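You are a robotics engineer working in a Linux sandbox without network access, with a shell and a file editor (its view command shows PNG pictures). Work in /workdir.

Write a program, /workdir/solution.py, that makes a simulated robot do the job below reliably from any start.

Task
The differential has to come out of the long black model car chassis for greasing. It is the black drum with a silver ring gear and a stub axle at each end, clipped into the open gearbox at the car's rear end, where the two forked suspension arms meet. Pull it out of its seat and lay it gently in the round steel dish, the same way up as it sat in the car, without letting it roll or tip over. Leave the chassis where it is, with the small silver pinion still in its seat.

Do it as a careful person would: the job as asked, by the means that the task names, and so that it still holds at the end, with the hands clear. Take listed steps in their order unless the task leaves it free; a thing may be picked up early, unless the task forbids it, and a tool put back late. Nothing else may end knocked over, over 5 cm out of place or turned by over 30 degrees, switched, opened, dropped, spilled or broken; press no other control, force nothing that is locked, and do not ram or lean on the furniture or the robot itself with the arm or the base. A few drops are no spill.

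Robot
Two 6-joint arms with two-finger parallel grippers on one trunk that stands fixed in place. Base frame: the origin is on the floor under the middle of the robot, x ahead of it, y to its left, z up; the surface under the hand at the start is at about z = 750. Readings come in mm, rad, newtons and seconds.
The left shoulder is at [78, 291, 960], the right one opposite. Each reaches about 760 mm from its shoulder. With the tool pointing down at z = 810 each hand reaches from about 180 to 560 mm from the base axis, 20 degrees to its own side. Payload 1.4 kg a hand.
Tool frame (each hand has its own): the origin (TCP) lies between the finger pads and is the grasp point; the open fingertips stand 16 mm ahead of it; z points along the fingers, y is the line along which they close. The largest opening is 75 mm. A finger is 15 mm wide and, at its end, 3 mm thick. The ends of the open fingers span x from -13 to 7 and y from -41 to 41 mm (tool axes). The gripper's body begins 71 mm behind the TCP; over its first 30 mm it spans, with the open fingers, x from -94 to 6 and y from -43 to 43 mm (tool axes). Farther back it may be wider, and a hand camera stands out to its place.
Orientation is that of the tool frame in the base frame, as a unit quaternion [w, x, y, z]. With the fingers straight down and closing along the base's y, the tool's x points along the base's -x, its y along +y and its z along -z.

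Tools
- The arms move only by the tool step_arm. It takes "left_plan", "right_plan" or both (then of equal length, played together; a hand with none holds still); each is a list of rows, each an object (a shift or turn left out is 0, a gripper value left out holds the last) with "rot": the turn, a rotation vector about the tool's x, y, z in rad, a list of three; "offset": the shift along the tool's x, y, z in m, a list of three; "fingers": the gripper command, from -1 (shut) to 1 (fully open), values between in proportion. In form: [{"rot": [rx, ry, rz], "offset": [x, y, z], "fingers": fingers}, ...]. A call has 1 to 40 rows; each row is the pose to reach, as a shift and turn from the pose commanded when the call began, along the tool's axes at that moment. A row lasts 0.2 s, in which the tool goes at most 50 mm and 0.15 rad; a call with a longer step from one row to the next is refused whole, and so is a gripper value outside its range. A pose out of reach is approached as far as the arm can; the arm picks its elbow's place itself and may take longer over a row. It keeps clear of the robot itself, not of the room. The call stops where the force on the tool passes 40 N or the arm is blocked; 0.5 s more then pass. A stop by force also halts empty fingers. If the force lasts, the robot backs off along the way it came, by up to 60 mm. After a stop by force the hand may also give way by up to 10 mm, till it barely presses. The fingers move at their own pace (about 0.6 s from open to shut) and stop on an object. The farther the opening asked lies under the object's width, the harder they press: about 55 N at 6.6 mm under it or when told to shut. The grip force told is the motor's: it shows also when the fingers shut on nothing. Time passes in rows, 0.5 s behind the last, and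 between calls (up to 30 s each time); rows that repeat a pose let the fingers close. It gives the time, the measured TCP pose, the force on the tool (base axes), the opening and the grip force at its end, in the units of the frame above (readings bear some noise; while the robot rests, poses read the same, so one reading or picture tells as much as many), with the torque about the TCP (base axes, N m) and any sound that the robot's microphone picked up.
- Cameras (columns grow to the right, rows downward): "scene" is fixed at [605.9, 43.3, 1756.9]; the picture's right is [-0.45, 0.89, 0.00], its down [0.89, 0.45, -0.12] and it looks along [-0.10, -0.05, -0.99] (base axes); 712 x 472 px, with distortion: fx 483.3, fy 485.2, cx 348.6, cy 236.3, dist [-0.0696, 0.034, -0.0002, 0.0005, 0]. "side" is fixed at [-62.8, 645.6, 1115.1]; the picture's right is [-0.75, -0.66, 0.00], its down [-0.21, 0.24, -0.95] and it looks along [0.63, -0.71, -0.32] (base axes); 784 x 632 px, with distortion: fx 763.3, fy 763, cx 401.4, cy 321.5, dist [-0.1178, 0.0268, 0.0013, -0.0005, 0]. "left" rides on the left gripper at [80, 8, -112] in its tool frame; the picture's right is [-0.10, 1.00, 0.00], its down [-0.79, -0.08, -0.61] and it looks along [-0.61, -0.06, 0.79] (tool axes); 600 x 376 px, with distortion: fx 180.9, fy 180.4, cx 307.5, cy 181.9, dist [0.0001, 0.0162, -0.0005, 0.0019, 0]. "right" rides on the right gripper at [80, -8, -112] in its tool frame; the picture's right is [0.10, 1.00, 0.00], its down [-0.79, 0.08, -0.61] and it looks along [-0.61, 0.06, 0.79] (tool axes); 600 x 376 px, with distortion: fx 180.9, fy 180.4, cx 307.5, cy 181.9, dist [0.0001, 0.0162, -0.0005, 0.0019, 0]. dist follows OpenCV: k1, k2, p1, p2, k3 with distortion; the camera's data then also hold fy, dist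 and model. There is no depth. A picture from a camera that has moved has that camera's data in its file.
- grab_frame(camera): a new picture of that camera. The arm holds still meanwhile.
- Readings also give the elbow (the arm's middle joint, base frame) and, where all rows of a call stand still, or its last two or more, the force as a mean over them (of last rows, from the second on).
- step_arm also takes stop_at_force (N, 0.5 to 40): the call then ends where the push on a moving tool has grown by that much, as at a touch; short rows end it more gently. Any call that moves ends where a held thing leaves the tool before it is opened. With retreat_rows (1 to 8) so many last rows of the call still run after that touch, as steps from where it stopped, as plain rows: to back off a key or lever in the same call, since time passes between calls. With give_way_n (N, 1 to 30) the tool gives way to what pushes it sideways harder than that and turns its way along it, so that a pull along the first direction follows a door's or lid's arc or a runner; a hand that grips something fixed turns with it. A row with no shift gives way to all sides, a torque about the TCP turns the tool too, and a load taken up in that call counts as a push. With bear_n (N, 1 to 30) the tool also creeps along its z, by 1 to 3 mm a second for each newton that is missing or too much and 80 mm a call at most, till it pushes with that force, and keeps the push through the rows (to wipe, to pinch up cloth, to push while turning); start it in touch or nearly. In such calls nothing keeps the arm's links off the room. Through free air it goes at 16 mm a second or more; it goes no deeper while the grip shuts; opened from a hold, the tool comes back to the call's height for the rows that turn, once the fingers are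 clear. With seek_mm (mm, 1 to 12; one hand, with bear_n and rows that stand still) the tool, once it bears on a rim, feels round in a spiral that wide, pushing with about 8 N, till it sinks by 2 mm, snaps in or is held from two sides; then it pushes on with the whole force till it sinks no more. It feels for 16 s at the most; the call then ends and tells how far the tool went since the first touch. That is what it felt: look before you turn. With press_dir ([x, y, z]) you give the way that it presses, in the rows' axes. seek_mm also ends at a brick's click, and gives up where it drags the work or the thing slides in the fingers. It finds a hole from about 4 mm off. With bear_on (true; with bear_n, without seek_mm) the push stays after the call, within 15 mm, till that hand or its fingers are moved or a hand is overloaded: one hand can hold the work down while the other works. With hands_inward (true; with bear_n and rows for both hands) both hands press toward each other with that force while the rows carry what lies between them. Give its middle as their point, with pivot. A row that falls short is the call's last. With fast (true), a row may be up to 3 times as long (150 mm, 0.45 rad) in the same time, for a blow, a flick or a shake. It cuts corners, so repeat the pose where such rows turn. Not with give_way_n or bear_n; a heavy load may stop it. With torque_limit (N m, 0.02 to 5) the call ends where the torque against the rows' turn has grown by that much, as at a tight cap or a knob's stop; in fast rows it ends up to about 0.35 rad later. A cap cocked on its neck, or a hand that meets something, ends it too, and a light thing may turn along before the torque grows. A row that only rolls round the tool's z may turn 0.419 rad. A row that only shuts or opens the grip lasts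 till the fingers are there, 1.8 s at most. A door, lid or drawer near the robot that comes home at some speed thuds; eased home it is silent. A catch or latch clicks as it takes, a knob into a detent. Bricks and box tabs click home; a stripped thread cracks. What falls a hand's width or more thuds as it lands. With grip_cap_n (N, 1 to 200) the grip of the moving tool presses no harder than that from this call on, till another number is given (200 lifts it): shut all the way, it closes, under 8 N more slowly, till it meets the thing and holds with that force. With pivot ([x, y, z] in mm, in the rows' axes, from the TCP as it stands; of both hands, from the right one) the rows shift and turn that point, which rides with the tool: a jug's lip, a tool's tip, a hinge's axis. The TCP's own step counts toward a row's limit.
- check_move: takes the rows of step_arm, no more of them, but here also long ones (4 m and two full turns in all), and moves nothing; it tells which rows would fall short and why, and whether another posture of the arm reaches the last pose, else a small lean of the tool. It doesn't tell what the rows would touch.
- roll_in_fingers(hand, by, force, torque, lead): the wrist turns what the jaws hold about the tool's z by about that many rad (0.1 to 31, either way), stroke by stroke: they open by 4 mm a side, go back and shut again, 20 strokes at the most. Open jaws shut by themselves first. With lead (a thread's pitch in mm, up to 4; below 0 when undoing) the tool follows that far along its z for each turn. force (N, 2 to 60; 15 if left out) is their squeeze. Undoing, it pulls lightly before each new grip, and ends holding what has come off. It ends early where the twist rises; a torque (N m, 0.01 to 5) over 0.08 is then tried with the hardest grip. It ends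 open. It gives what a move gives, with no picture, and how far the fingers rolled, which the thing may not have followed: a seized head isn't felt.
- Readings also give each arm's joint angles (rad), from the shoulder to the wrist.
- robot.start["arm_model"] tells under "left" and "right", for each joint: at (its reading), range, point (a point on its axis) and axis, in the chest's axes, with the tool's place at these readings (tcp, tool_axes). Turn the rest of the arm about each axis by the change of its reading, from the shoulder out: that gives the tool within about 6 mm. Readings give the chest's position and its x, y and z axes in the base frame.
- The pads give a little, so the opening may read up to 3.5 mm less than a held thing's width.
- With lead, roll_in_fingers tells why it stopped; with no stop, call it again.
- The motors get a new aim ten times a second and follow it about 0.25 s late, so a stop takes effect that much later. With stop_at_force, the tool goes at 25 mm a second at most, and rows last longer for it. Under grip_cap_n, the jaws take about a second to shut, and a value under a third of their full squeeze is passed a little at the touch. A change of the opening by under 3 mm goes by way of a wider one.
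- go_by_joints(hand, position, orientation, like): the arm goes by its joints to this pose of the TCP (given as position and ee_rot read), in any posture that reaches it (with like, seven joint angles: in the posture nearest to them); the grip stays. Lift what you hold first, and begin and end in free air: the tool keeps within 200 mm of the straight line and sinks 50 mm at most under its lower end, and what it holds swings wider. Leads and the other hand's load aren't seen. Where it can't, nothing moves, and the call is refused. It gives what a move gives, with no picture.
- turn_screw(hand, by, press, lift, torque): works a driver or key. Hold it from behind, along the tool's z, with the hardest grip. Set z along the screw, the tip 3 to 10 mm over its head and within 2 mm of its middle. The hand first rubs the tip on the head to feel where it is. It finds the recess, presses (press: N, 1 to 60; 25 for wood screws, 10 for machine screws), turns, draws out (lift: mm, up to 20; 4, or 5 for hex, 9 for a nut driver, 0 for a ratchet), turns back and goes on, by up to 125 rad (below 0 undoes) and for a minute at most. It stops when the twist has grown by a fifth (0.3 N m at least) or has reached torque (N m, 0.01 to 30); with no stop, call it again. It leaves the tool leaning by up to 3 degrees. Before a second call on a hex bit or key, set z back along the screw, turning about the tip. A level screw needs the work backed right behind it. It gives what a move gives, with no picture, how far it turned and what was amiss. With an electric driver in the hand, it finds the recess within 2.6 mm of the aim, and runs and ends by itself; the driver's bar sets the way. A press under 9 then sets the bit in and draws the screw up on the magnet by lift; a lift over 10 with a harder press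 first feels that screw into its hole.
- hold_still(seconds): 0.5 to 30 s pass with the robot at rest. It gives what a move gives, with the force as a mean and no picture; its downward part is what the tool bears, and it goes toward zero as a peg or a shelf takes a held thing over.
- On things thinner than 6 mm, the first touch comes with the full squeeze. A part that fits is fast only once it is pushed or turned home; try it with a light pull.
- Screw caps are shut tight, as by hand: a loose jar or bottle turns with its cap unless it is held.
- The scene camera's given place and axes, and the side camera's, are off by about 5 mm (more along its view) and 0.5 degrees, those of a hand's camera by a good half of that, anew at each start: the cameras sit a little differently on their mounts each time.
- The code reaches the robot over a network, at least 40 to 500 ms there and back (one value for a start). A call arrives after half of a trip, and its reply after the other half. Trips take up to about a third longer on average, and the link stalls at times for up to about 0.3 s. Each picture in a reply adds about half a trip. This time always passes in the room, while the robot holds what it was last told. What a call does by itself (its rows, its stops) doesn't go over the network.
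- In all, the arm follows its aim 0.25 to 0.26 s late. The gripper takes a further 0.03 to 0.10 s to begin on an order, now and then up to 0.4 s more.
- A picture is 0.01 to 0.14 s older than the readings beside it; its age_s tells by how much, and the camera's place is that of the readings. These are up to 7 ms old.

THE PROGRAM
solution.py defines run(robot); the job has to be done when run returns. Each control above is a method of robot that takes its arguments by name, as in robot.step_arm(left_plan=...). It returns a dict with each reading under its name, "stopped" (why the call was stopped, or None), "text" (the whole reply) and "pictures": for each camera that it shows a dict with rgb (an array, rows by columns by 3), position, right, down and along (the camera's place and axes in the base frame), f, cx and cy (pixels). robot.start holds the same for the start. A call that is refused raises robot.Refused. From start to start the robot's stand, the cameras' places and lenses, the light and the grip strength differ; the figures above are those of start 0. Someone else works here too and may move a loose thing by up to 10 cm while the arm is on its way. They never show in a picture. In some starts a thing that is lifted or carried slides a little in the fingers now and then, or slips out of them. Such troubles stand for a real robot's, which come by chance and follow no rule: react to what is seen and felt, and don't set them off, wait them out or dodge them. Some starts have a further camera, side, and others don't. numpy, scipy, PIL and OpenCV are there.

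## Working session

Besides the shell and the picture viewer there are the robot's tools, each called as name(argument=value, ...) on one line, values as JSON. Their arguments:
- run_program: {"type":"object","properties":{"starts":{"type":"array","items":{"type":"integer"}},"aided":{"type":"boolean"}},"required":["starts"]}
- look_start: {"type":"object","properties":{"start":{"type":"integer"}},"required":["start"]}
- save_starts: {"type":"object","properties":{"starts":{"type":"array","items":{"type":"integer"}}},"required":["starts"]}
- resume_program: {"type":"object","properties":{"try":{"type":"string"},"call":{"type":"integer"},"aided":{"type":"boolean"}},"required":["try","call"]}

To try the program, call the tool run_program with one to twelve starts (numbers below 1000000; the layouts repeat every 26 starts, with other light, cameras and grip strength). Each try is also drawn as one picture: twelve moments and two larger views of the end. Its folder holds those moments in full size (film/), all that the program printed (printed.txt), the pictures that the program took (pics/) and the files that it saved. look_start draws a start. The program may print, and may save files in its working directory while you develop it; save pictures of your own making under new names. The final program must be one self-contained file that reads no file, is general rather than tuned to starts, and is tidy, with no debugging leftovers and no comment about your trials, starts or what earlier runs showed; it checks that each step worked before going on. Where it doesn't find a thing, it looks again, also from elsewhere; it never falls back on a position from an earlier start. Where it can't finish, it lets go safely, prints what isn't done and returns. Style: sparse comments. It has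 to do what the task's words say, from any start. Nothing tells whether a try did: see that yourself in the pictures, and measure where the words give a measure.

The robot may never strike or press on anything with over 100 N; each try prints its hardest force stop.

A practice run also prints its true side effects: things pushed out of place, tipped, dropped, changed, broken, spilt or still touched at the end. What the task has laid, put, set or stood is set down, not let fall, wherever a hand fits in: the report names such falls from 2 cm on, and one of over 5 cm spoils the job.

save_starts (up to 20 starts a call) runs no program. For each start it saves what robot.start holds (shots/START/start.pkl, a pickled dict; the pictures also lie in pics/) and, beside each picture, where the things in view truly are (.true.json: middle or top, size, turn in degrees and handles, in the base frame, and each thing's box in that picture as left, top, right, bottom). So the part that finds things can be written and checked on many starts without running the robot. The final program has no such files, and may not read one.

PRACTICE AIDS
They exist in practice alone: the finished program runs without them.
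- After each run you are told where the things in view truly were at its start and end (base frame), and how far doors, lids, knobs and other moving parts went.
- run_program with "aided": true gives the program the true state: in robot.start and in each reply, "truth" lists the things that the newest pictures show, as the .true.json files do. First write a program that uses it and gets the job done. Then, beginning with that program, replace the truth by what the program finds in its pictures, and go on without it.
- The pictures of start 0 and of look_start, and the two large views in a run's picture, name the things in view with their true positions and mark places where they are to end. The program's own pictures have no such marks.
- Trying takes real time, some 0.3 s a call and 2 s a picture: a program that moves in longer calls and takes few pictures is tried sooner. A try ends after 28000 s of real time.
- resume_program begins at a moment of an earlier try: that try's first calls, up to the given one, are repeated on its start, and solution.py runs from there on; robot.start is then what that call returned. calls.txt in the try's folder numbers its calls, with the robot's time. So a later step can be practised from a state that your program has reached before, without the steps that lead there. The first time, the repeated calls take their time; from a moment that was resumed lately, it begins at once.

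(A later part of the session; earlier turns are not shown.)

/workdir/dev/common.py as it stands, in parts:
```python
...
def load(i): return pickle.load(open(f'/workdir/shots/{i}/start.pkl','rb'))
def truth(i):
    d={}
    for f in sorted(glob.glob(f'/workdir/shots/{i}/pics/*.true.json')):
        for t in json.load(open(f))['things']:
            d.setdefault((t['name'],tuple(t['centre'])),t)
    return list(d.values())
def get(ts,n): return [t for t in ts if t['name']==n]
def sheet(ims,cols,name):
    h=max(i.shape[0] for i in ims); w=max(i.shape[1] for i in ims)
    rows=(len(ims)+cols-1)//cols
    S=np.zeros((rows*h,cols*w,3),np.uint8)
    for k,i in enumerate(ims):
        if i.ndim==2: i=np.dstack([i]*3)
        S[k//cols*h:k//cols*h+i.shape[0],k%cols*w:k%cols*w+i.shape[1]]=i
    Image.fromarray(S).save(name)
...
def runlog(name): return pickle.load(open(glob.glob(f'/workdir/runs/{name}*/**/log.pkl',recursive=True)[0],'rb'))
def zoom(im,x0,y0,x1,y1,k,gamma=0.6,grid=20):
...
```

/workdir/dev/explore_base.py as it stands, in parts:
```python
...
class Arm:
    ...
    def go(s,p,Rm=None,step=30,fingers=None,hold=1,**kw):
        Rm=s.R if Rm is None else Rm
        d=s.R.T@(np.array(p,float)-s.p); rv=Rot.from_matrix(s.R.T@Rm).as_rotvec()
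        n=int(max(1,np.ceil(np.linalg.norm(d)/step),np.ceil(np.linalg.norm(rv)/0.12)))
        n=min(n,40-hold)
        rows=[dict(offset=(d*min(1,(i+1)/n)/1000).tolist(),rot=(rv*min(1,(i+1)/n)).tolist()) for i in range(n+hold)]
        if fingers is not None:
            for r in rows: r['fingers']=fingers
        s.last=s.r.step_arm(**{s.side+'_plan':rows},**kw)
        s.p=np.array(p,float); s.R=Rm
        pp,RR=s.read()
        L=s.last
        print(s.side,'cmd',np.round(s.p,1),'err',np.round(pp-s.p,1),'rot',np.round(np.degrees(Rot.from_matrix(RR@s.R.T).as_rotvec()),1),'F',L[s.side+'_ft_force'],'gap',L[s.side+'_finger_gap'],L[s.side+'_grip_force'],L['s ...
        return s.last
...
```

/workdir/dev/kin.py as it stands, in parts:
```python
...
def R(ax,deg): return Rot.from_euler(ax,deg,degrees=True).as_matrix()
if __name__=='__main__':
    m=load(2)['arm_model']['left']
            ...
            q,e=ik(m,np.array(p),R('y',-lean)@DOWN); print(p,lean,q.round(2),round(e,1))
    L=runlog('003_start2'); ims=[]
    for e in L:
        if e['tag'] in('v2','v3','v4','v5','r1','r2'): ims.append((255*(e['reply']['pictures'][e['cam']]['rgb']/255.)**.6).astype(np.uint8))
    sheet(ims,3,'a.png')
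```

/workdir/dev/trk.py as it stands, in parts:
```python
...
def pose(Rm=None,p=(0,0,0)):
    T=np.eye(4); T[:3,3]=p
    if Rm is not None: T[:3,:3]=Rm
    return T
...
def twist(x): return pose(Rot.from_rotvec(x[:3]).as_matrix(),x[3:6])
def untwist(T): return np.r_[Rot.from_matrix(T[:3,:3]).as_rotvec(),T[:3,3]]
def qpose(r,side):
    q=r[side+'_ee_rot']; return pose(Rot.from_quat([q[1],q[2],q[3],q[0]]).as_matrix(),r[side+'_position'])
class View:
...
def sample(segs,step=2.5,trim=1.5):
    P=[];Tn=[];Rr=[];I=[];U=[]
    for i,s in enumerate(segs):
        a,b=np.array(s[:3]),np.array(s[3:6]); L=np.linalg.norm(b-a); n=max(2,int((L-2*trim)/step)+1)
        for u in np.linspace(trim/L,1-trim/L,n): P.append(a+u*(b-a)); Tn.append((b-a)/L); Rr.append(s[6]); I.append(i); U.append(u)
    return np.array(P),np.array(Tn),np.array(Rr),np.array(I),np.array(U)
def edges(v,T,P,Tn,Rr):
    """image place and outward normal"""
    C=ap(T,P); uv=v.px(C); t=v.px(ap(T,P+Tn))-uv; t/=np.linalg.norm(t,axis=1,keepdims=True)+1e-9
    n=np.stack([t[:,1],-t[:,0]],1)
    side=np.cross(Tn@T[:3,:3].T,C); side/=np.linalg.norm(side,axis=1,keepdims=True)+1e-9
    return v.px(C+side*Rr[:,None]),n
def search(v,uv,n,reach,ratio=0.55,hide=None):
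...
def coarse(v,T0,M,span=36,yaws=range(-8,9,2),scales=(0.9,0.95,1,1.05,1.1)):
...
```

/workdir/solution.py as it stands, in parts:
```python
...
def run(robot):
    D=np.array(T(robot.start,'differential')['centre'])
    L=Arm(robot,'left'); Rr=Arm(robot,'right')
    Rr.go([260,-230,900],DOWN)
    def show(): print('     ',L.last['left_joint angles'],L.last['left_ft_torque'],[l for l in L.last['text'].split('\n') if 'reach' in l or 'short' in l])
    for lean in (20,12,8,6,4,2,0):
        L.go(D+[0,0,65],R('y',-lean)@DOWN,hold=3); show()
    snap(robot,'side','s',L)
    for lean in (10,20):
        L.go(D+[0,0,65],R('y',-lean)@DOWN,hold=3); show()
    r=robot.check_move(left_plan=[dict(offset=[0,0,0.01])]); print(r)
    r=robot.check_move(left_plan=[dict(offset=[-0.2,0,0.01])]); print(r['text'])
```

View /workdir/dev/a.png

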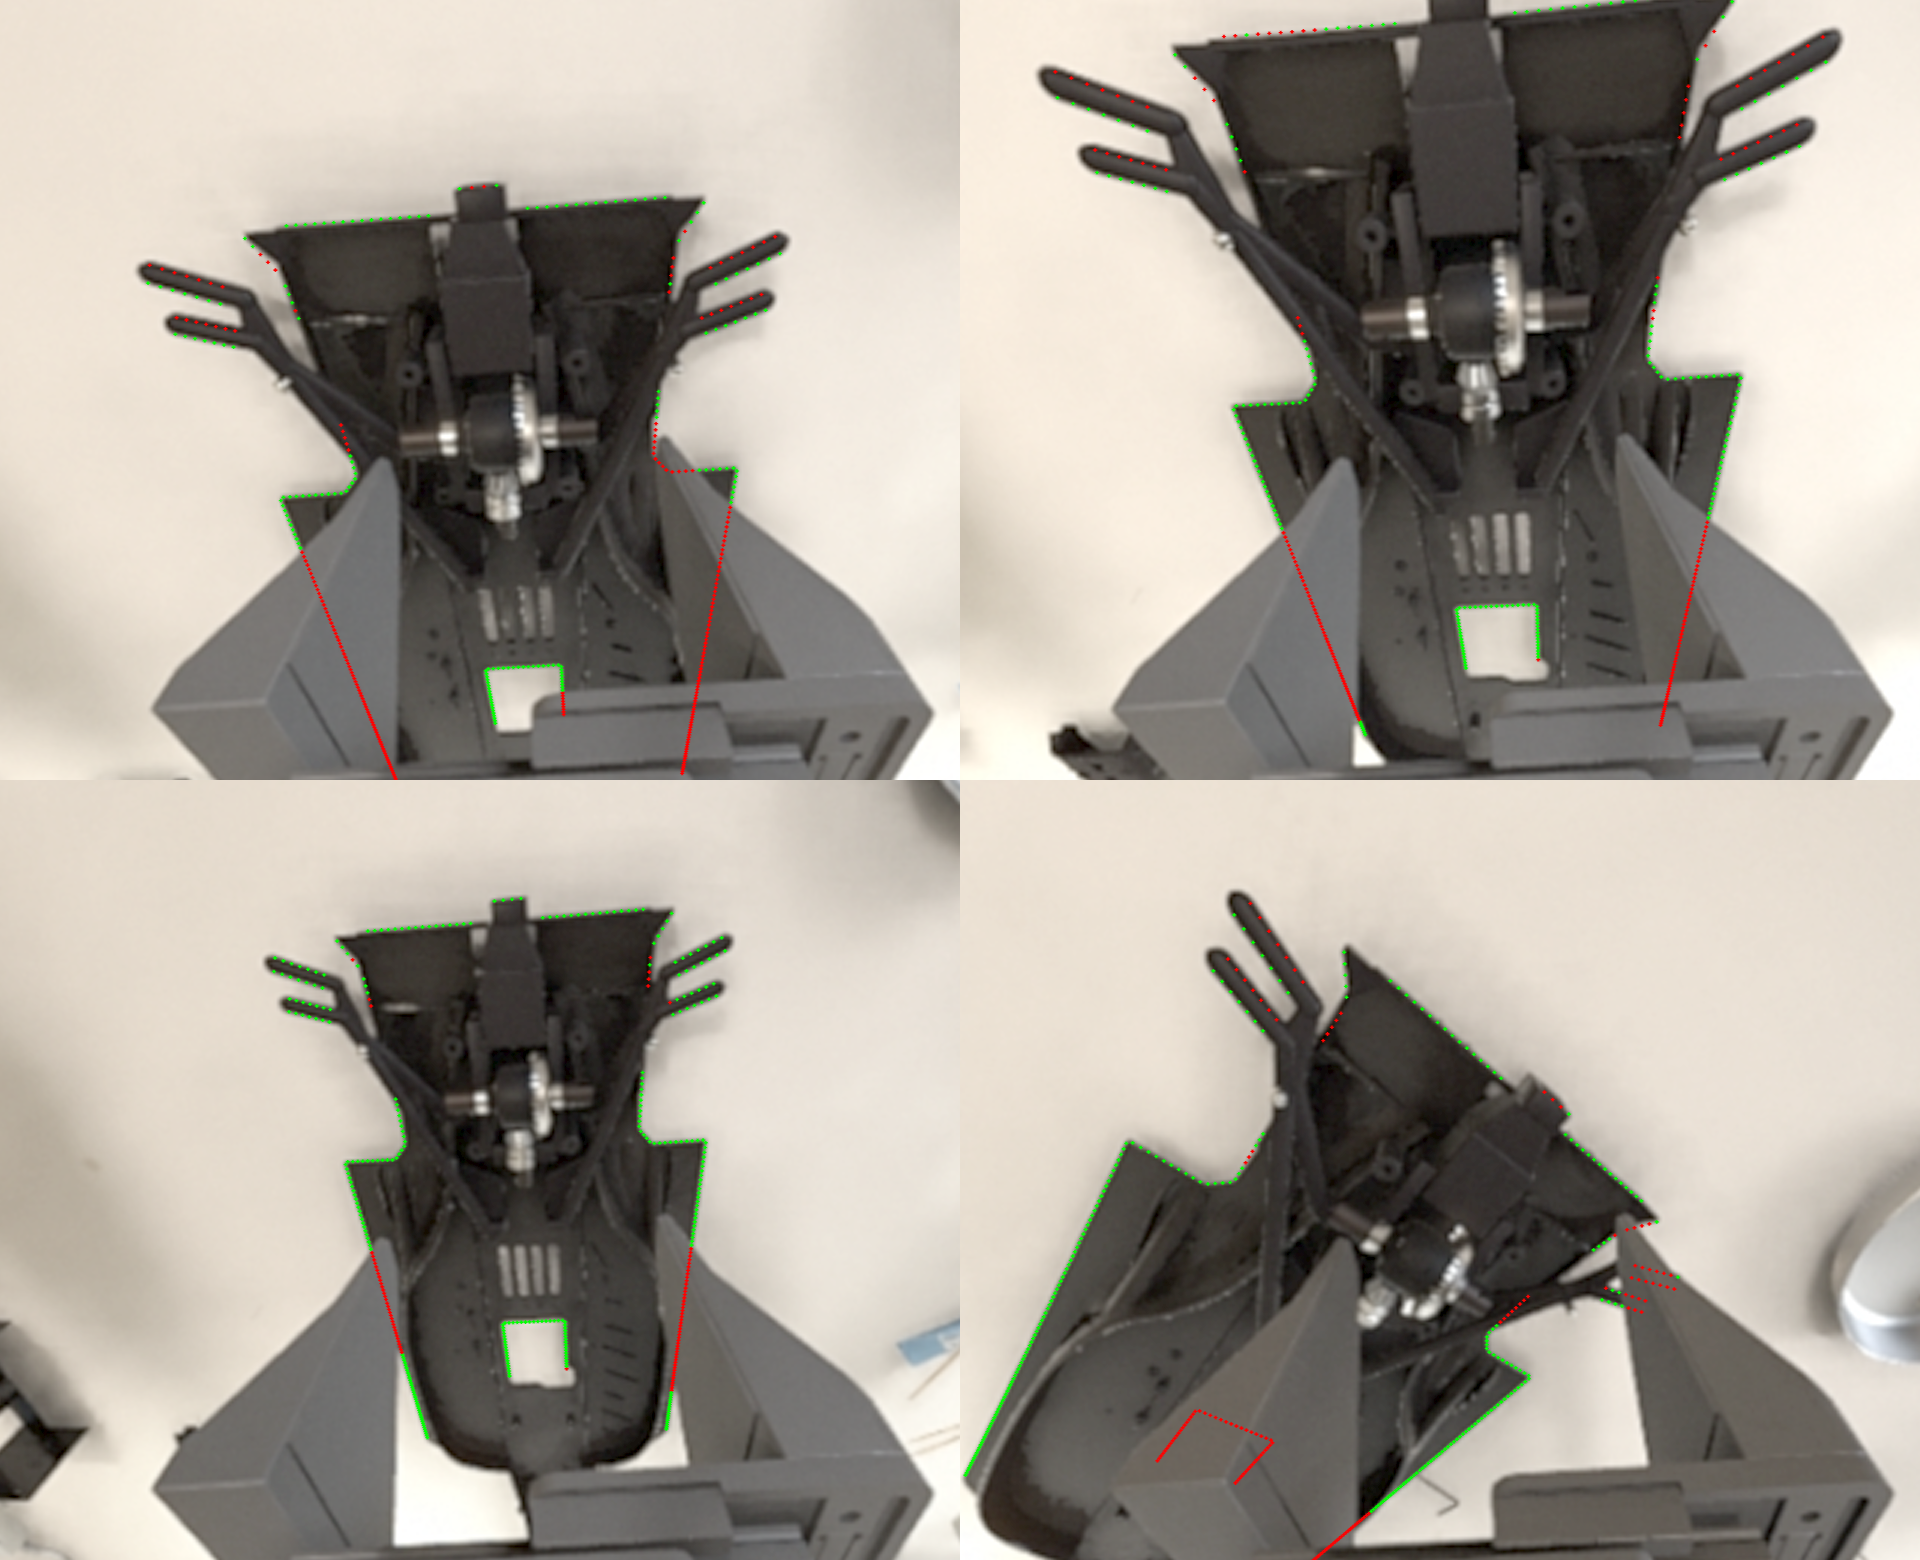

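```bash
cd /workdir/dev; cat > ba1.py <<'E'
from common import *; from trk import *
import sys
from scipy.sparse import lil_matrix
def bundle(S,views,iters=3,sig=1.5,prior=None,fixw=None,ratio=0.55,step=2.5,reach=3,rsig=0.5,shift=None):
    """views: list of dict(v,T,Tp,sig,hide,...)"""
    S0=S.copy() if prior is None else prior; S=S.copy(); nS=S.size; nv=len(views)
    Wm=np.tile(np.r_[[1/sig**2]*6,1/rsig**2],len(S)).reshape(S.shape); Wm[S0[:,6]==0,6]=1e6
    if fixw is not None: Wm=Wm+fixw
    for it in range(iters):
        P,Tn,Rr,I,U=sample(S,step); N=nS+7*nv; H=np.zeros((N,N)); g=np.zeros(N); rs=[]; per=np.zeros((len(S),3))
        for k,e in enumerate(views):
            v=e['v']; Pk=P if shift is None else P+shift(e,P)
            T,info=fit(v,e['T'],(Pk,Tn,Rr),reaches=(reach,2) if it==0 else (2,),sig=e['sig'],Tp=e['Tp'],ratio=ratio,hide=e.get('hide')); e['T']=T; e['info']=info
            uv,n=edges(v,T,Pk,Tn,Rr); q,ok=search(v,uv,n,reach,ratio,e.get('hide'))
            f=lambda T,P,Rr:((edges(v,T,P,Tn,Rr)[0]-q)*n).sum(1)
            r=f(T,Pk,Rr); x=np.r_[untwist(inv(e['Tp'])@T),info['bias']]
            J=np.zeros((len(P),nS+7)); ii=np.arange(len(P))
            for a in range(3):
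                d=(f(T,Pk+np.eye(3)[a]*0.01,Rr)-r)/0.01; J[ii,I*7+a]=d*(1-U); J[ii,I*7+3+a]=d*U
            J[ii,I*7+6]=(f(T,Pk,Rr+0.01)-r)/0.01
            for a in range(6):
                h=1e-4 if a<3 else 1e-2; J[:,nS+a]=(f(e['Tp']@twist(x[:6]+np.eye(6)[a]*h),Pk,Rr)-r)/h
            J[:,nS+6]=1; r=r+x[6]; w=ok/(1+(r/(1.2 if it<2 else 0.6))**2)**2/0.5**2*e.get('w',1); r=np.where(ok,r,0)
            idx=np.r_[np.arange(nS),nS+7*k+np.arange(7)]
            H[np.ix_(idx,idx)]+=J.T@(J*w[:,None]); g[idx]+=J.T@(w*r)
            W=1/np.r_[e['sig'],0.3]**2; j=idx[nS:]; H[j,j]+=W; g[j]+=W*x; e['x']=x
            rs.append(r[ok]); np.add.at(per,I,np.stack([ok*1.,ok&(abs(r)<0.8),np.where(abs(r)<2,r*r,0)],1))
        j=np.arange(nS); H[j,j]+=Wm.ravel(); g[j]+=(Wm*(S-S0)).ravel()
        d=-np.linalg.solve(H,g); S+=d[:nS].reshape(S.shape)
        for k,e in enumerate(views): e['T']=e['Tp']@twist(e['x'][:6]+d[nS+7*k:nS+7*k+6])
        r=np.concatenate(rs); print(it,'median',np.median(abs(r)).round(3),'inl',(abs(r)<0.8).mean().round(3),flush=True)
    return S,per
if __name__=='__main__':
    S=np.load('S0.npy'); M=sample(S); views=[]
    for run,st in (('002',0),('003_start0',0),('003_start1',1),('003_start2',2),('003_start3',3)):
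        D=get(truth(st),'differential')[0]['centre']
        for e in runlog(run):
            if e['cam']=='side' or e['tag'].startswith('cal') or e['tag'] in('dish','s','v6','v7','v8','r1','r2'): continue
            v=View(e['reply']['pictures'][e['cam']]); Tp=inv(v.T)@pose(p=D)
            T=coarse(v,Tp,M); T,info=fit(v,T,M); T,info=fit(v,T,M,reaches=(3,2))
            print(run,e['tag'],info['inl'].sum(),np.round(untwist(inv(Tp)@T)*([57.3]*3+[1]*3),1))
            if info['inl'].sum()>70: views.append(dict(v=v,T=T,Tp=Tp,sig=(0.1,0.1,0.1,30,30,30),name=run+e['tag']))
    for st in range(13):
        D=get(truth(st),'differential')[0]['centre']
        v=View(load(st)['pictures']['scene']); Tp=inv(v.T)@pose(p=D)
        T=coarse(v,Tp,M,span=10,yaws=[0],scales=[1]); T,info=fit(v,T,M,reaches=(3,2,2),sig=(0.006,0.006,0.006,8,8,6))
        print('scene',st,info['inl'].sum(),np.round(untwist(inv(Tp)@T)*([57.3]*3+[1]*3),1))
        views.append(dict(v=v,T=T,Tp=Tp,sig=(0.006,0.006,0.006,8,8,6),name='scene%d'%st,w=0.3))
    S,per=bundle(S,views,iters=6)
    np.set_printoptions(suppress=True,linewidth=150); print(np.c_[S.round(1),per[:,0],(per[:,1]/per[:,0]).round(2),np.sqrt(per[:,2]/per[:,0]).round(2)])
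    for e in views: print(e['name'],e['info']['inl'].sum(),np.round(untwist(inv(e['Tp'])@e['T'])*([57.3]*3+[1]*3),1),round(e['info']['bias'],2))
    np.save('S1.npy',S); pickle.dump(views,open('views1.pkl','wb'))
E
time python3 ba1.py | tail -85
```

```text
scene 4 272 [-0.   0.1 -0.1 -3.1 -7.3  3.3]
scene 5 319 [ 0.   0.1  0.2 21.1 -4.1 -0.2]
scene 6 341 [ 0.1 -0.1  0.  -2.7 -5.9 -1.6]
scene 7 152 [ 0.   0.   0.3 10.5 -2.5  0.3]
scene 8 295 [ 0.2  0.1 -0.3  1.5 10.3 -8.4]
scene 9 327 [  0.    0.2  -0.   -2.3 -10.4  -7.7]
scene 10 350 [-0.  -0.2 -0.2  4.   1.8  0.1]
scene 11 356 [-0.3 -0.1  0.6 -6.7  1.1 -5.6]
scene 12 337 [ 0.1 -0.2  0.4 -2.6  0.7  7.9]
0 median 0.135 inl 0.907
1 median 0.081 inl 0.97
2 median 0.073 inl 0.971
3 median 0.072 inl 0.971
4 median 0.072 inl 0.971
5 median 0.072 inl 0.971
[[ -60.5   -54.    -17.8   -60.7   -12.    -17.5     0.    634.      0.99    0.16]
 [ -60.8    12.    -17.7   -61.     52.    -17.5     0.    609.      0.99    0.17]
 [ -67.5    -4.7    -8.7   -67.7     7.8    -7.9     0.    147.      0.78    0.63]
 [ -59.7    62.7   -15.2   -48.8    54.9   -15.8     0.    159.      0.94    0.44]
 [ -49.1   -58.4   -15.5   -59.1   -66.9   -15.3     0.    160.      0.94    0.37]
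 [ -47.3    56.5   -17.    -34.     56.7   -20.      0.    127.      0.91    0.3 ]
 [ -34.    -60.6   -19.6   -47.2   -60.3   -16.9     0.    102.      0.95    0.38]
 [   0.8    56.6   -25.9    28.5    56.4   -30.6     0.    430.      0.94    0.36]
 [  28.4    57.    -30.     36.4    64.2   -30.8     0.    149.      0.99    0.12]
 [  36.1    63.6   -30.8    36.2    90.5   -31.2    -0.    383.      0.99    0.15]
 [  36.1    90.5   -29.3   128.     90.8   -29.3     0.   1086.      0.98    0.21]
 [ 128.     90.8   -29.    265.7    91.3   -30.9    -0.   1267.      0.98    0.22]
 [  29.3   -60.2   -29.5     5.1   -60.4   -28.5     0.    240.      0.72    0.6 ]
 [  37.8   -69.1   -31.7    29.1   -60.7   -29.7     0.    106.      0.93    0.28]
 [  36.6   -93.5   -30.9    36.9   -68.    -31.6    -0.    286.      0.99    0.15]
 [ 129.9   -93.8   -29.7    36.4   -94.1   -30.      0.    961.      0.99    0.15]
 [ 270.1   -93.5   -31.8   129.9   -93.7   -29.5     0.   1195.      0.98    0.22]
 [ -49.4    79.7    -1.9   -42.     61.2    -2.      2.5   262.      1.      0.14]
 [ -43.     61.     -3.2   -50.2    79.5    -3.      2.3   264.      0.99    0.11]
 [ -34.8    79.     -2.    -28.8    60.4    -1.8     2.5   279.      0.99    0.12]
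 [ -29.8    60.1    -3.1   -35.8    78.8    -3.2     2.3   218.      0.99    0.11]
 [ -54.4   -86.4     0.5   -47.7   -67.4     0.7     2.3   263.      1.      0.16]
 [ -46.9   -67.8     2.2   -53.8   -86.7     2.2     2.5   251.      0.97    0.1 ]
 [ -41.4   -85.6     0.4   -36.3   -68.3     0.7     2.2   234.      0.97    0.29]
 [ -35.5   -68.6     2.2   -40.7   -85.9     2.1     2.5   249.      1.      0.17]
 [ 151.6    17.    -31.4   151.8   -23.    -31.6     0.    574.      0.99    0.18]
 [ 152.    -23.8   -33.6   202.9   -22.8   -34.5     0.    758.      0.99    0.14]
 [ 198.     16.6   -31.2   152.     16.6   -31.3     0.    687.      0.93    0.41]]
002h120 306 [ -0.9  -1.8  -2.    5.  -11.7   1.5] -0.09
002h70 226 [ -1.2  -2.   -2.    3.8 -10.9   1.8] -0.11
002h45 198 [ -1.3  -2.   -2.    2.3 -11.2   1.5] -0.06
002fwd 257 [ -1.1  -1.8  -1.8   8.1 -10.2   2.9] -0.06
002fwdtilt 116 [ -0.3  -5.3   1.3   4.9 -19.   -1.4] -0.12
002yaw-60 268 [ -1.3  -1.6  -2.   -0.9 -13.9   2.8] 0.02
002yaw-90 235 [ -1.   -1.5  -2.1  -2.8 -13.2   4.1] 0.1
002yaw45 266 [-1.2 -2.2 -1.8  4.5 -7.6  2.6] -0.03
002shut 288 [ -1.2  -2.   -2.1   4.9 -12.9   1.8] -0.09
002half 258 [ -1.3  -1.7  -2.    4.4 -13.    2.1] -0.12
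003_start0v1 271 [ -1.   -1.8  -2.    3.  -12.2   2. ] -0.11
003_start0v2 319 [ -1.4  -2.4  -1.6   5.6 -11.1   1.4] -0.07
003_start0v3 296 [ -1.3  -1.7  -2.    3.  -11.6   4. ] -0.09
003_start0v4 234 [-1.3 -1.8 -1.8  3.4 -9.9  1.1] -0.08
003_start0v5 211 [-1.2 -2.  -1.8  3.7 -9.9  1.8] -0.05
003_start1v1 286 [-2.2  2.3  1.7 -6.3 -5.7  7.7] 0.05
003_start1v2 317 [-2.6  2.4  1.6 -4.  -3.3  9.7] 0.09
003_start1v3 277 [-2.4  2.2  1.6 -5.4 -4.4  5.5] 0.08
003_start1v4 263 [-2.4  2.2  2.  -3.4 -3.3  7.6] 0.12
003_start1v5 259 [-2.3  2.2  2.  -3.2 -3.3  8.6] 0.12
003_start2v1 268 [ -2.9  -5.3   0.7   7.2 -21.4  10. ] -0.13
003_start2v2 283 [ -3.5  -6.    1.   11.9 -22.9  11.6] -0.08
003_start2v3 283 [ -3.8  -5.5   0.6   2.8 -23.5   9.2] -0.07
003_start2v5 215 [ -3.1  -4.9   0.3   3.4 -22.1   7.9] -0.06
003_start3v1 283 [-2.4 -0.1 -2.2 -0.4 -7.5  0.2] -0.14
003_start3v2 324 [-2.7 -1.  -2.1  4.5 -5.2 -0.4] -0.11
003_start3v3 296 [-2.2  0.5 -2.1  0.1 -5.2  1.2] -0.16
003_start3v4 226 [-2.5 -0.1 -1.9  1.3 -3.7 -0.6] -0.1
003_start3v5 232 [-2.6 -0.2 -1.9  1.9 -4.  -0.3] -0.13
scene0 353 [-0.  -0.1 -0.2 10.4  0.9  3.7] 0.03
scene1 350 [ 0.   0.1 -0.3  4.6 -0.4 -3.6] 0.1
scene2 350 [ 0.1 -0.  -0.1  2.5  9.3  0.9] 0.1
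scene3 335 [-0.2 -0.1  0.3  3.5 -9.   6.1] 0.04
scene4 270 [-0.  -0.1 -0.1 -3.7 -7.2  5.7] 0.03
scene5 322 [-0.  -0.1  0.1 20.7 -4.2  1.6] 0.01
scene6 347 [-0.1  0.   0.1 -2.7 -6.3  1.8] 0.09
scene7 156 [-0.  -0.   0.2 10.7 -2.  -0.1] -0.0
scene8 297 [-0.1  0.  -0.2  1.5  9.3 -5.6] 0.14
scene9 330 [  0.    0.1  -0.1  -2.1 -10.1  -8.5] -0.06
scene10 355 [-0.2 -0.  -0.2  4.4  1.4  2.6] 0.17
scene11 359 [ 0.2  0.2  0.3 -6.   2.  -2.5] 0.2
scene12 337 [ 0.   0.1  0.3 -2.5  0.7  9.4] 0.15
real	0m5.851s
user	0m7.570s
sys	0m0.307s
```

```bash
cd /workdir/dev; python3 -c "
from common import *
L=runlog('003_start1'); ims=[]
for e in L:
    if e['tag'].startswith('cal') and e['cam']=='right': ims.append(zoom(e['reply']['pictures'][e['cam']]['rgb'],160,140,460,330,3,0.7))
for e in L:
    if e['tag'].startswith('cal') and e['cam']=='left': ims.append(zoom(e['reply']['pictures'][e['cam']]['rgb'],160,140,460,330,3,0.7))
sheet([ims[i] for i in (0,3,1,4,2,5)],2,'a.png')
ims=[]
for st in range(4):
    e=[e for e in runlog('003_start%d'%st) if e['tag']=='cal1' and e['cam']=='left'][0]
    ims.append(zoom(e['reply']['pictures'][e['cam']]['rgb'],230,145,390,200,10,0.7,10))
sheet(ims[:3],1,'b.png')
"
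```

```text
(no output)
```

View /workdir/dev/a.png

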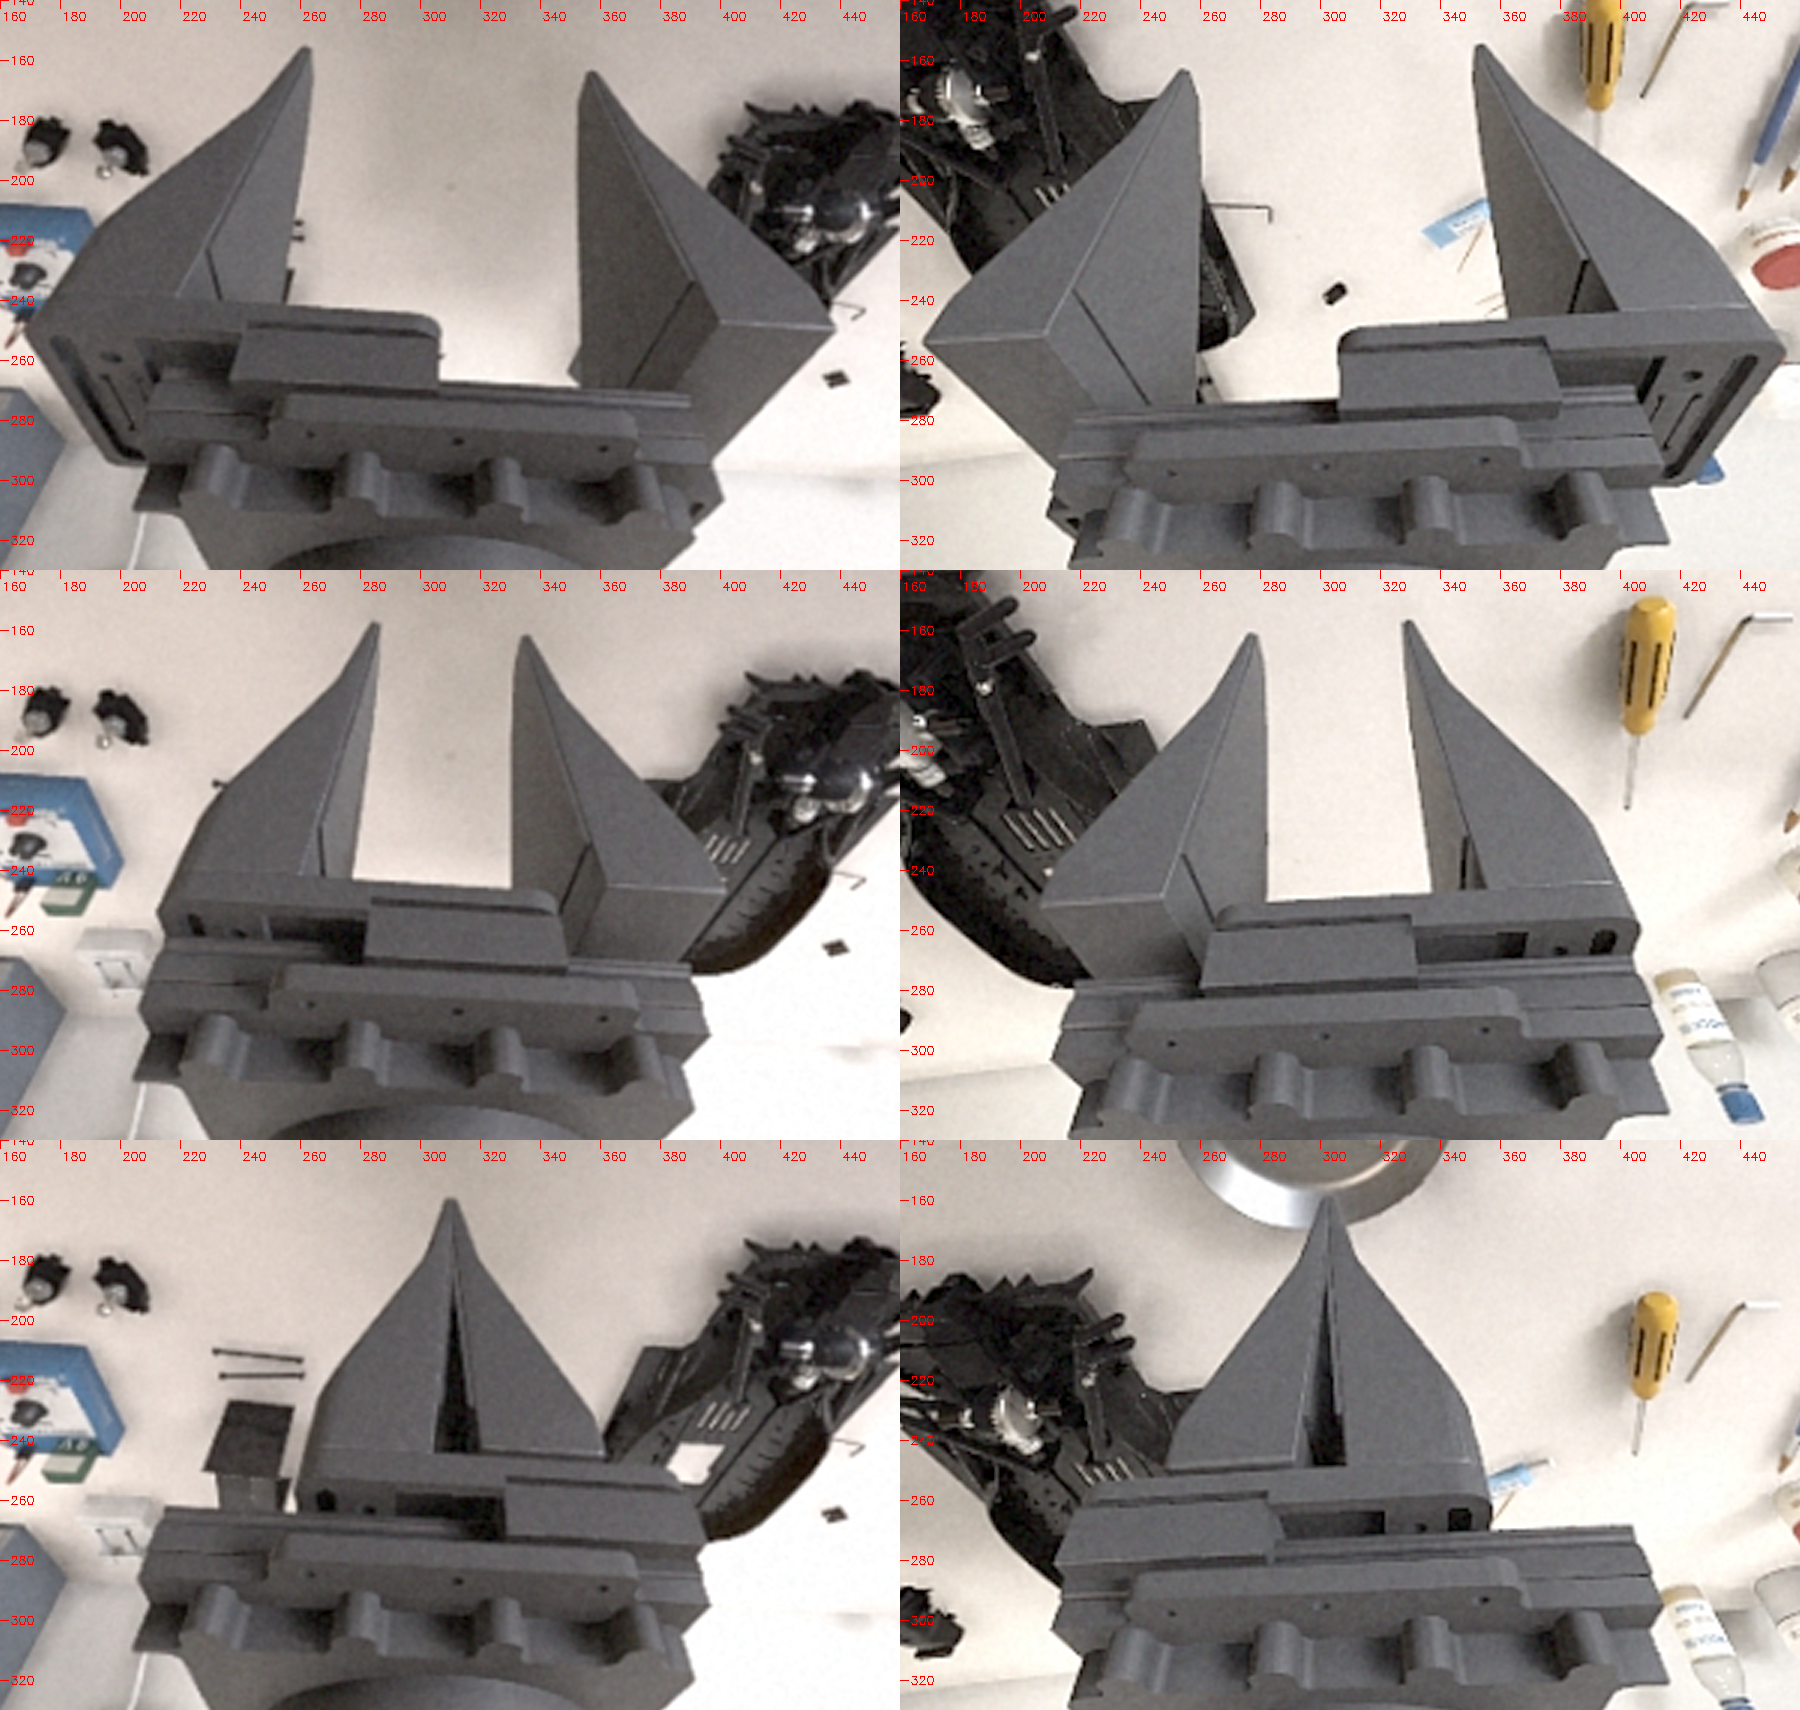

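View /workdir/dev/b.png

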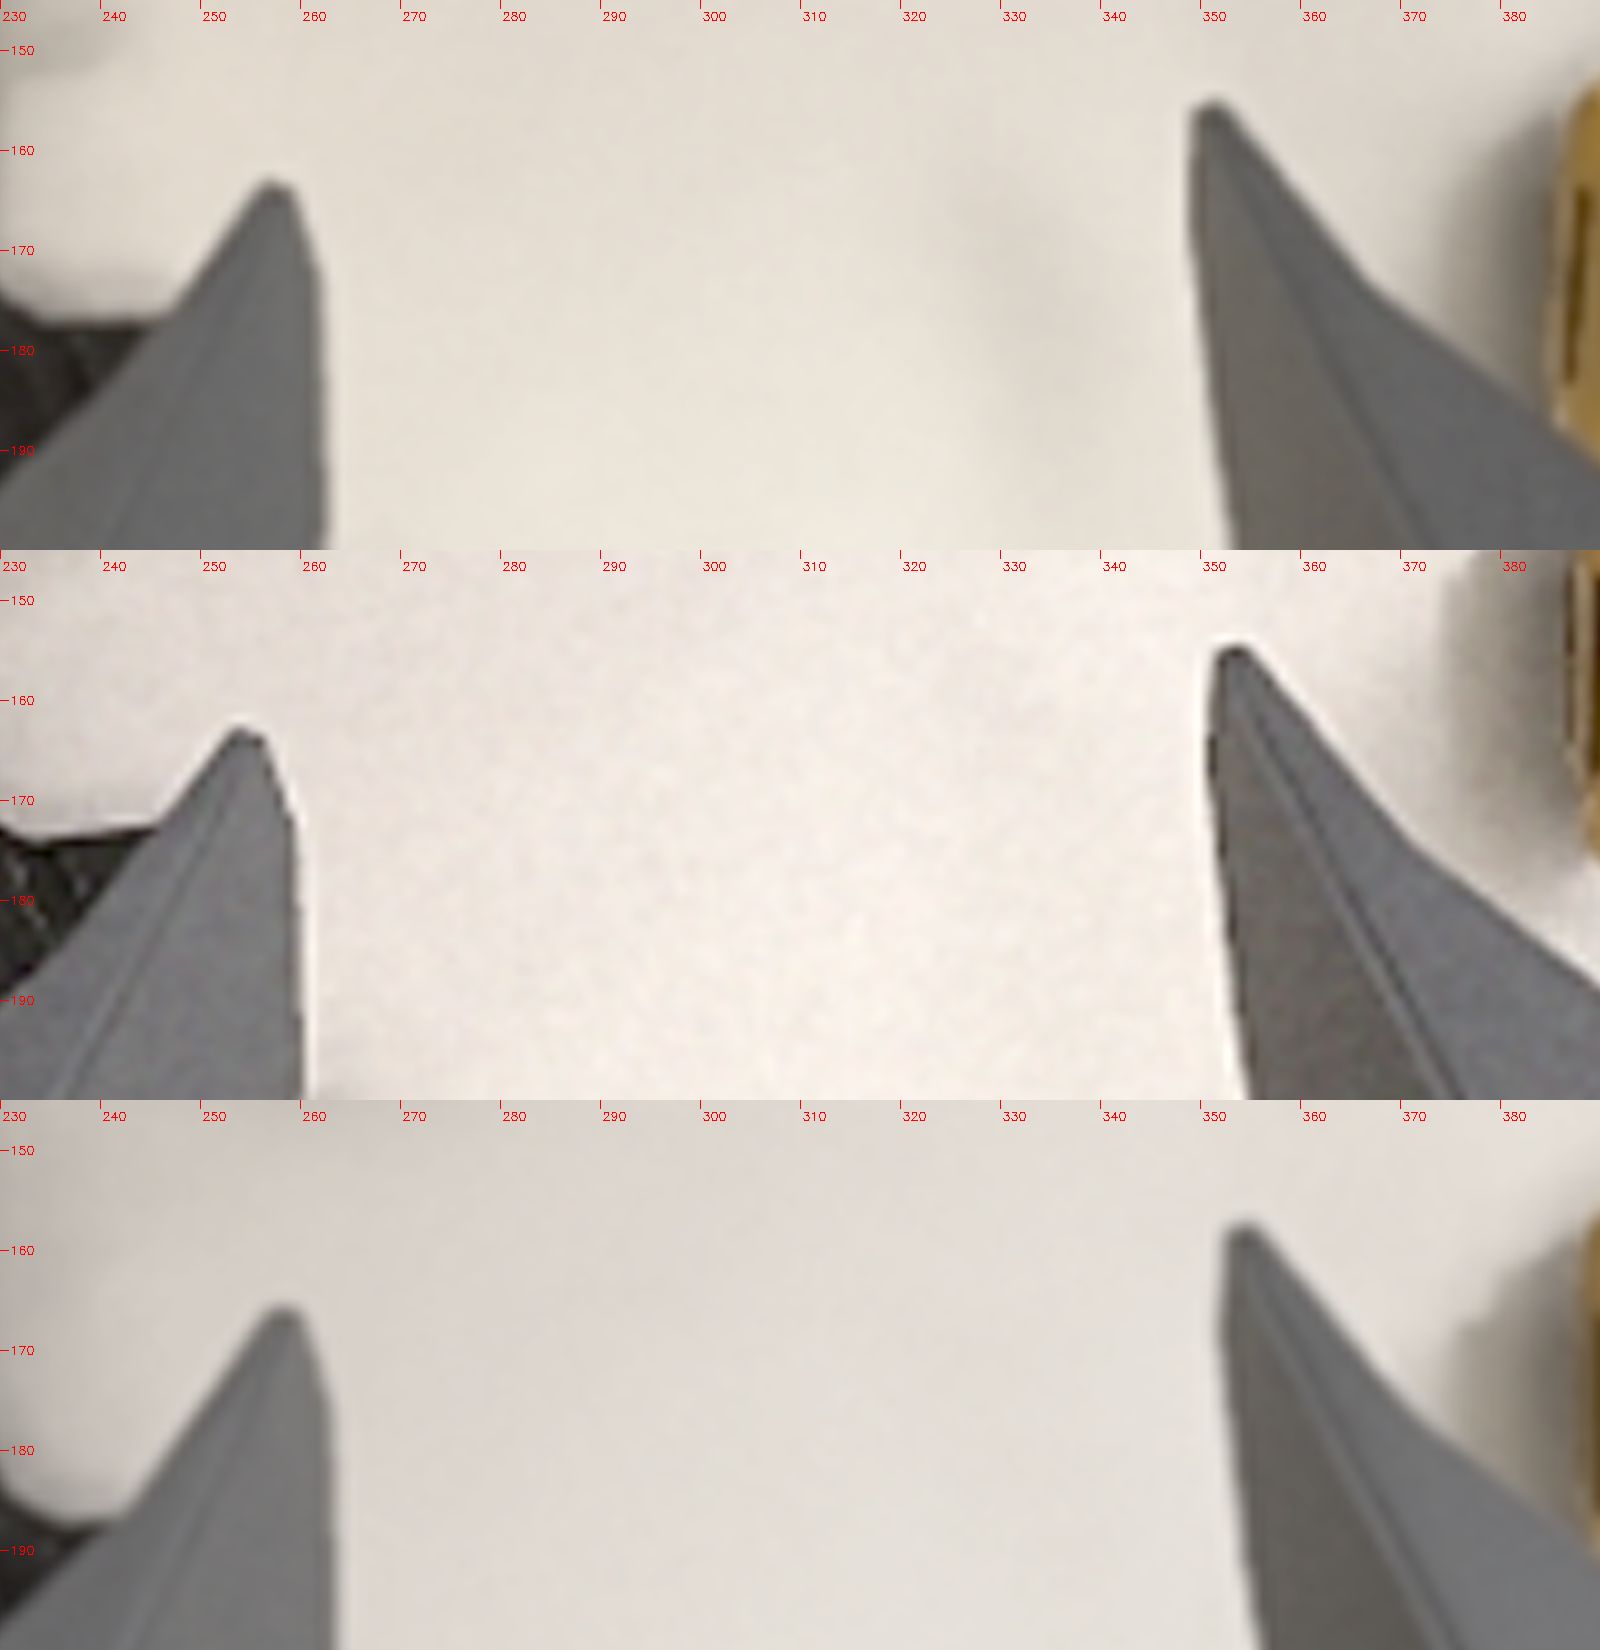

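```bash
cd /workdir/dev; cat > ba2.py <<'E'
from common import *; from trk import *
from scipy.optimize import least_squares
np.set_printoptions(suppress=True,linewidth=150)
L=runlog('003_start1'); E={e['tag']:e for e in L if e['cam']=='left'}
def ray(e,uv):
    c=e['reply']['pictures']['left']; v=View(c); T=inv(qpose(e['arm'],'left'))@v.T
    return T[:3,3],T[:3,:3]@[(uv[0]-c['cx'])/c['f'],(uv[1]-c['cy'])/c['fy'],1]
def tri(a,b,sg):
    A=np.zeros((3,3)); B=np.zeros(3)
    for tag,p,y0 in (('cal1',a,0),('cal0',b,570)):
        o,d=ray(E[tag],(160+(p[0]-900)/3,140+(p[1]-y0)/3)); o=o-[0,sg*E[tag]['arm']['left_finger_gap']/2,0]; d/=np.linalg.norm(d)
        Pm=np.eye(3)-np.outer(d,d); A+=Pm; B+=Pm@o
    return np.linalg.solve(A,B)
m=[tri(a,b,-1) for a,b in (((942,308),(1052,866)),((1132,142),(1214,704)),((1179,70),(1247,634)),((1190,72),(1256,635)),((1198,98),(1264,665)),((1199,300),(1268,865)))]
p=[tri(a,b,1) for a,b in (((1506,300),(1431,872)),((1472,80),(1405,655)),((1474,47),(1404,623)),((1485,45),(1414,621)),((1532,104),(1452,684)),((1690,225),(1575,802)))]
print(np.round(m,1),np.round(p,1))
V0=np.array([m,p]); V0[0,3:,1]=0; V0[1,:3,1]=0
def model(V,gap,side):
    out=[]
    for k,sg in ((0,-1),(1,1)):
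        for a,b,n in zip(V[k][:-1],V[k][1:],(16,8,2,3,16) if k==0 else (16,3,2,8,16)):
            u=(np.arange(n)+1)/(n+1); P=a+u[:,None]*(b-a)+[0,sg*gap/2,0]; t=np.tile((b-a)/np.linalg.norm(b-a),(n,1))
            out.append((P,t))
    P=np.vstack([o[0] for o in out]); t=np.vstack([o[1] for o in out])
    if side=='right': P=P*[1,-1,1]; t=-t*[1,-1,1]
    return P,t,np.zeros(len(P))
G={}
for st in range(13):
    s=load(st)
    for side in ('left','right'): G[st,side]=[(View(s['pictures'][side]),qpose(s,side),s[side+'_finger_gap'])]
for st in range(4):
    for e in runlog('003_start%d'%st):
        if e['tag'] in('cal1','cal0','dish'): G[st,e['cam']].append((View(e['reply']['pictures'][e['cam']]),qpose(e['arm'],e['cam']),e['arm'][e['cam']+'_finger_gap']))
keys=list(G); X=np.zeros((len(keys),7)); V=V0.copy()
SIG=np.r_[[0.004]*3,[2.]*3,0.3]
def TT(v,Tt,x): return inv(twist(x))@inv(v.T)@Tt
for it in range(4):
    obs=[]
    for i,k in enumerate(keys):
        for j,(v,Tt,gap) in enumerate(G[k]):
            M=model(V,gap,k[1])
            T=TT(v,Tt,X[i])
            if it==0: T,info=fit(v,T,M,reaches=(8,5,3),sig=(.002,.002,.002,3,3,3),ratio=0.7)
            uv,n=edges(v,T,*M); q,ok=search(v,uv,n,2.5,0.7); obs.append((i,v,Tt,gap,k[1],q,n,ok))
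    def res(z):
        V=z[:V0.size].reshape(V0.shape); X=z[V0.size:].reshape(-1,7); r=[]
        for i,v,Tt,gap,side,q,n,ok in obs:
            P=model(V,gap,side)[0]; r.append((((v.px(ap(TT(v,Tt,X[i]),P))-q)*n).sum(1)[ok]+X[i,6])/0.4)
        r.append((X/SIG).ravel()); r.append(((V-V0)/3).ravel()); r.append(np.r_[V[0,3:,1],V[1,:3,1]]/0.5)
        return np.concatenate(r)
    z=np.r_[V.ravel(),X.ravel()]; r0=res(z)
    from scipy.sparse import lil_matrix
    sp=lil_matrix((len(r0),len(z))); a=0
    for i,*_,ok in obs: b=a+ok.sum(); sp[a:b,:V0.size]=1; sp[a:b,V0.size+7*i:V0.size+7*i+7]=1; a=b
    for j in range(X.size): sp[a+j,V0.size+j]=1
    sp[a+X.size:,:V0.size]=1
    s=least_squares(res,z,jac_sparsity=sp,loss='cauchy',x_scale='jac',max_nfev=25); V=s.x[:V0.size].reshape(V0.shape); X=s.x[V0.size:].reshape(-1,7)
    print(it,np.median(abs(s.fun[:a]))*0.4)
print(V.round(1))
for k,x in zip(keys,X): print(k,np.round(x*np.r_[[57.3]*3,1,1,1,1],2),[o[-1].sum() for o in obs if keys[o[0]]==k])
print(X.std(0),X.mean(0))
np.save('fingers.npy',V)
E
time python3 ba2.py
```

```text
[[  8.9 -26.8 -60. ]
 [  8.1  -8.3 -19. ]
 [  7.   -5.6  12.3]
 [  4.3  -4.1  15.5]
 [ -2.6  -2.8  11.8]
 [-40.9  -4.5 -26.3]] [[-39.9  -0.6 -32.2]
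 [ -5.2  -1.8  14.2]
 [  5.3  -1.9  14. ]
 [  6.4   0.7  12.7]
 [  2.6   6.9 -10.2]
 [  7.3  20.3 -52.1]]
0 0.23156687898456607
1 0.1749150327713098
2 0.16461506210897425
3 0.15464974749993077
[[[  7.8 -26.1 -61.3]
  [  8.   -7.7 -17.6]
  [  5.5  -3.3  13.6]
  [  5.3  -1.6  15.8]
  [ -6.1  -0.6  13. ]
  [-38.9  -1.8 -27.6]]

 [[-41.4   0.2 -29.3]
  [ -9.5  -0.5  15.6]
  [  4.5  -0.5  14.6]
  [  6.3   1.4  12.7]
  [  3.1   7.4  -9.4]
  [  7.4  20.6 -51.6]]]
(0, 'left') [-0.1   0.58  0.33  1.18  0.29 -4.01  0.19] [np.int64(63), np.int64(64), np.int64(81), np.int64(76)]
(0, 'right') [-0.03  0.5  -0.14  0.5   0.38 -0.83 -0.09] [np.int64(57), np.int64(86), np.int64(86)]
(1, 'left') [-0.1   0.42  0.14  0.94  0.11  2.5   0.04] [np.int64(66), np.int64(65), np.int64(80), np.int64(76)]
(1, 'right') [-0.05  0.01 -0.35  0.08  0.58 -0.6   0.19] [np.int64(60), np.int64(77), np.int64(84)]
(2, 'left') [ 0.22 -0.09  0.42 -0.26 -0.45 -1.07  0.01] [np.int64(60), np.int64(65), np.int64(81), np.int64(76)]
(2, 'right') [-0.45 -0.22 -0.21 -0.56  2.2  -0.91  0.29] [np.int64(72), np.int64(81), np.int64(87)]
(3, 'left') [-0.09 -0.23  0.34 -0.73  0.85 -4.5   0.21] [np.int64(59), np.int64(67), np.int64(82), np.int64(79)]
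(3, 'right') [-0.22 -0.19  0.22 -0.56  1.48  1.11  0.03] [np.int64(72), np.int64(84), np.int64(88)]
(4, 'left') [-0.04 -0.15  0.21 -0.44  0.72 -1.73  0.16] [np.int64(63)]
(4, 'right') [-0.26  0.48  0.1   4.32  0.5   4.3  -0.1 ] [np.int64(55)]
(5, 'left') [ 0.19 -0.06  0.18 -0.15 -0.58 -2.14  0.01] [np.int64(58)]
(5, 'right') [ -0.09  -0.51  -0.64  10.04   2.81 -13.     0.12] [np.int64(25)]
(6, 'left') [-0.29 -0.03 -0.17 -0.04  3.14  0.52  0.03] [np.int64(53)]
(6, 'right') [ 0.15  0.35  0.02  0.82 -1.1  -1.01  0.04] [np.int64(63)]
(7, 'left') [ 0.19 -0.28  0.06 -4.82  1.21  0.56 -0.36] [np.int64(50)]
(7, 'right') [ 0.39  0.33 -0.02  0.93 -1.82 -1.53  0.14] [np.int64(54)]
(8, 'left') [ 0.03 -0.32 -0.67 -0.99  1.83  3.25 -0.06] [np.int64(47)]
(8, 'right') [-0.74  0.48 -0.53  1.05  0.39  3.13  0.11] [np.int64(59)]
(9, 'left') [-0.01  0.07 -0.01  0.1  -0.    0.81  0.07] [np.int64(54)]
(9, 'right') [ 0.14  0.12 -0.15  0.36 -1.17 -0.29 -0.1 ] [np.int64(71)]
(10, 'left') [-0.11  0.38 -0.04  1.31  3.79 -0.67  0.03] [np.int64(61)]
(10, 'right') [-0.16  0.41 -0.37  2.17  0.27  0.64  0.33] [np.int64(56)]
(11, 'left') [ 0.2   0.87  0.31  1.65 -0.6  -5.21  0.61] [np.int64(59)]
(11, 'right') [-0.14 -0.73 -0.63 -1.37  0.71 -0.44 -0.07] [np.int64(23)]
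(12, 'left') [-0.71 -0.45  0.26 -0.26 -1.5   2.89 -0.2 ] [np.int64(71)]
(12, 'right') [ 0.11  0.15 -0.06  0.56 -0.1   0.65 -0.11] [np.int64(56)]
[0.00456966 0.00665427 0.00549025 2.41995861 1.36367183 3.35191626 0.18466425] [-0.00132686  0.00126092 -0.00093439  0.60884761  0.53673322 -0.67670098  0.05822572]
real	0m41.206s
user	0m41.239s
sys	0m0.103s
```

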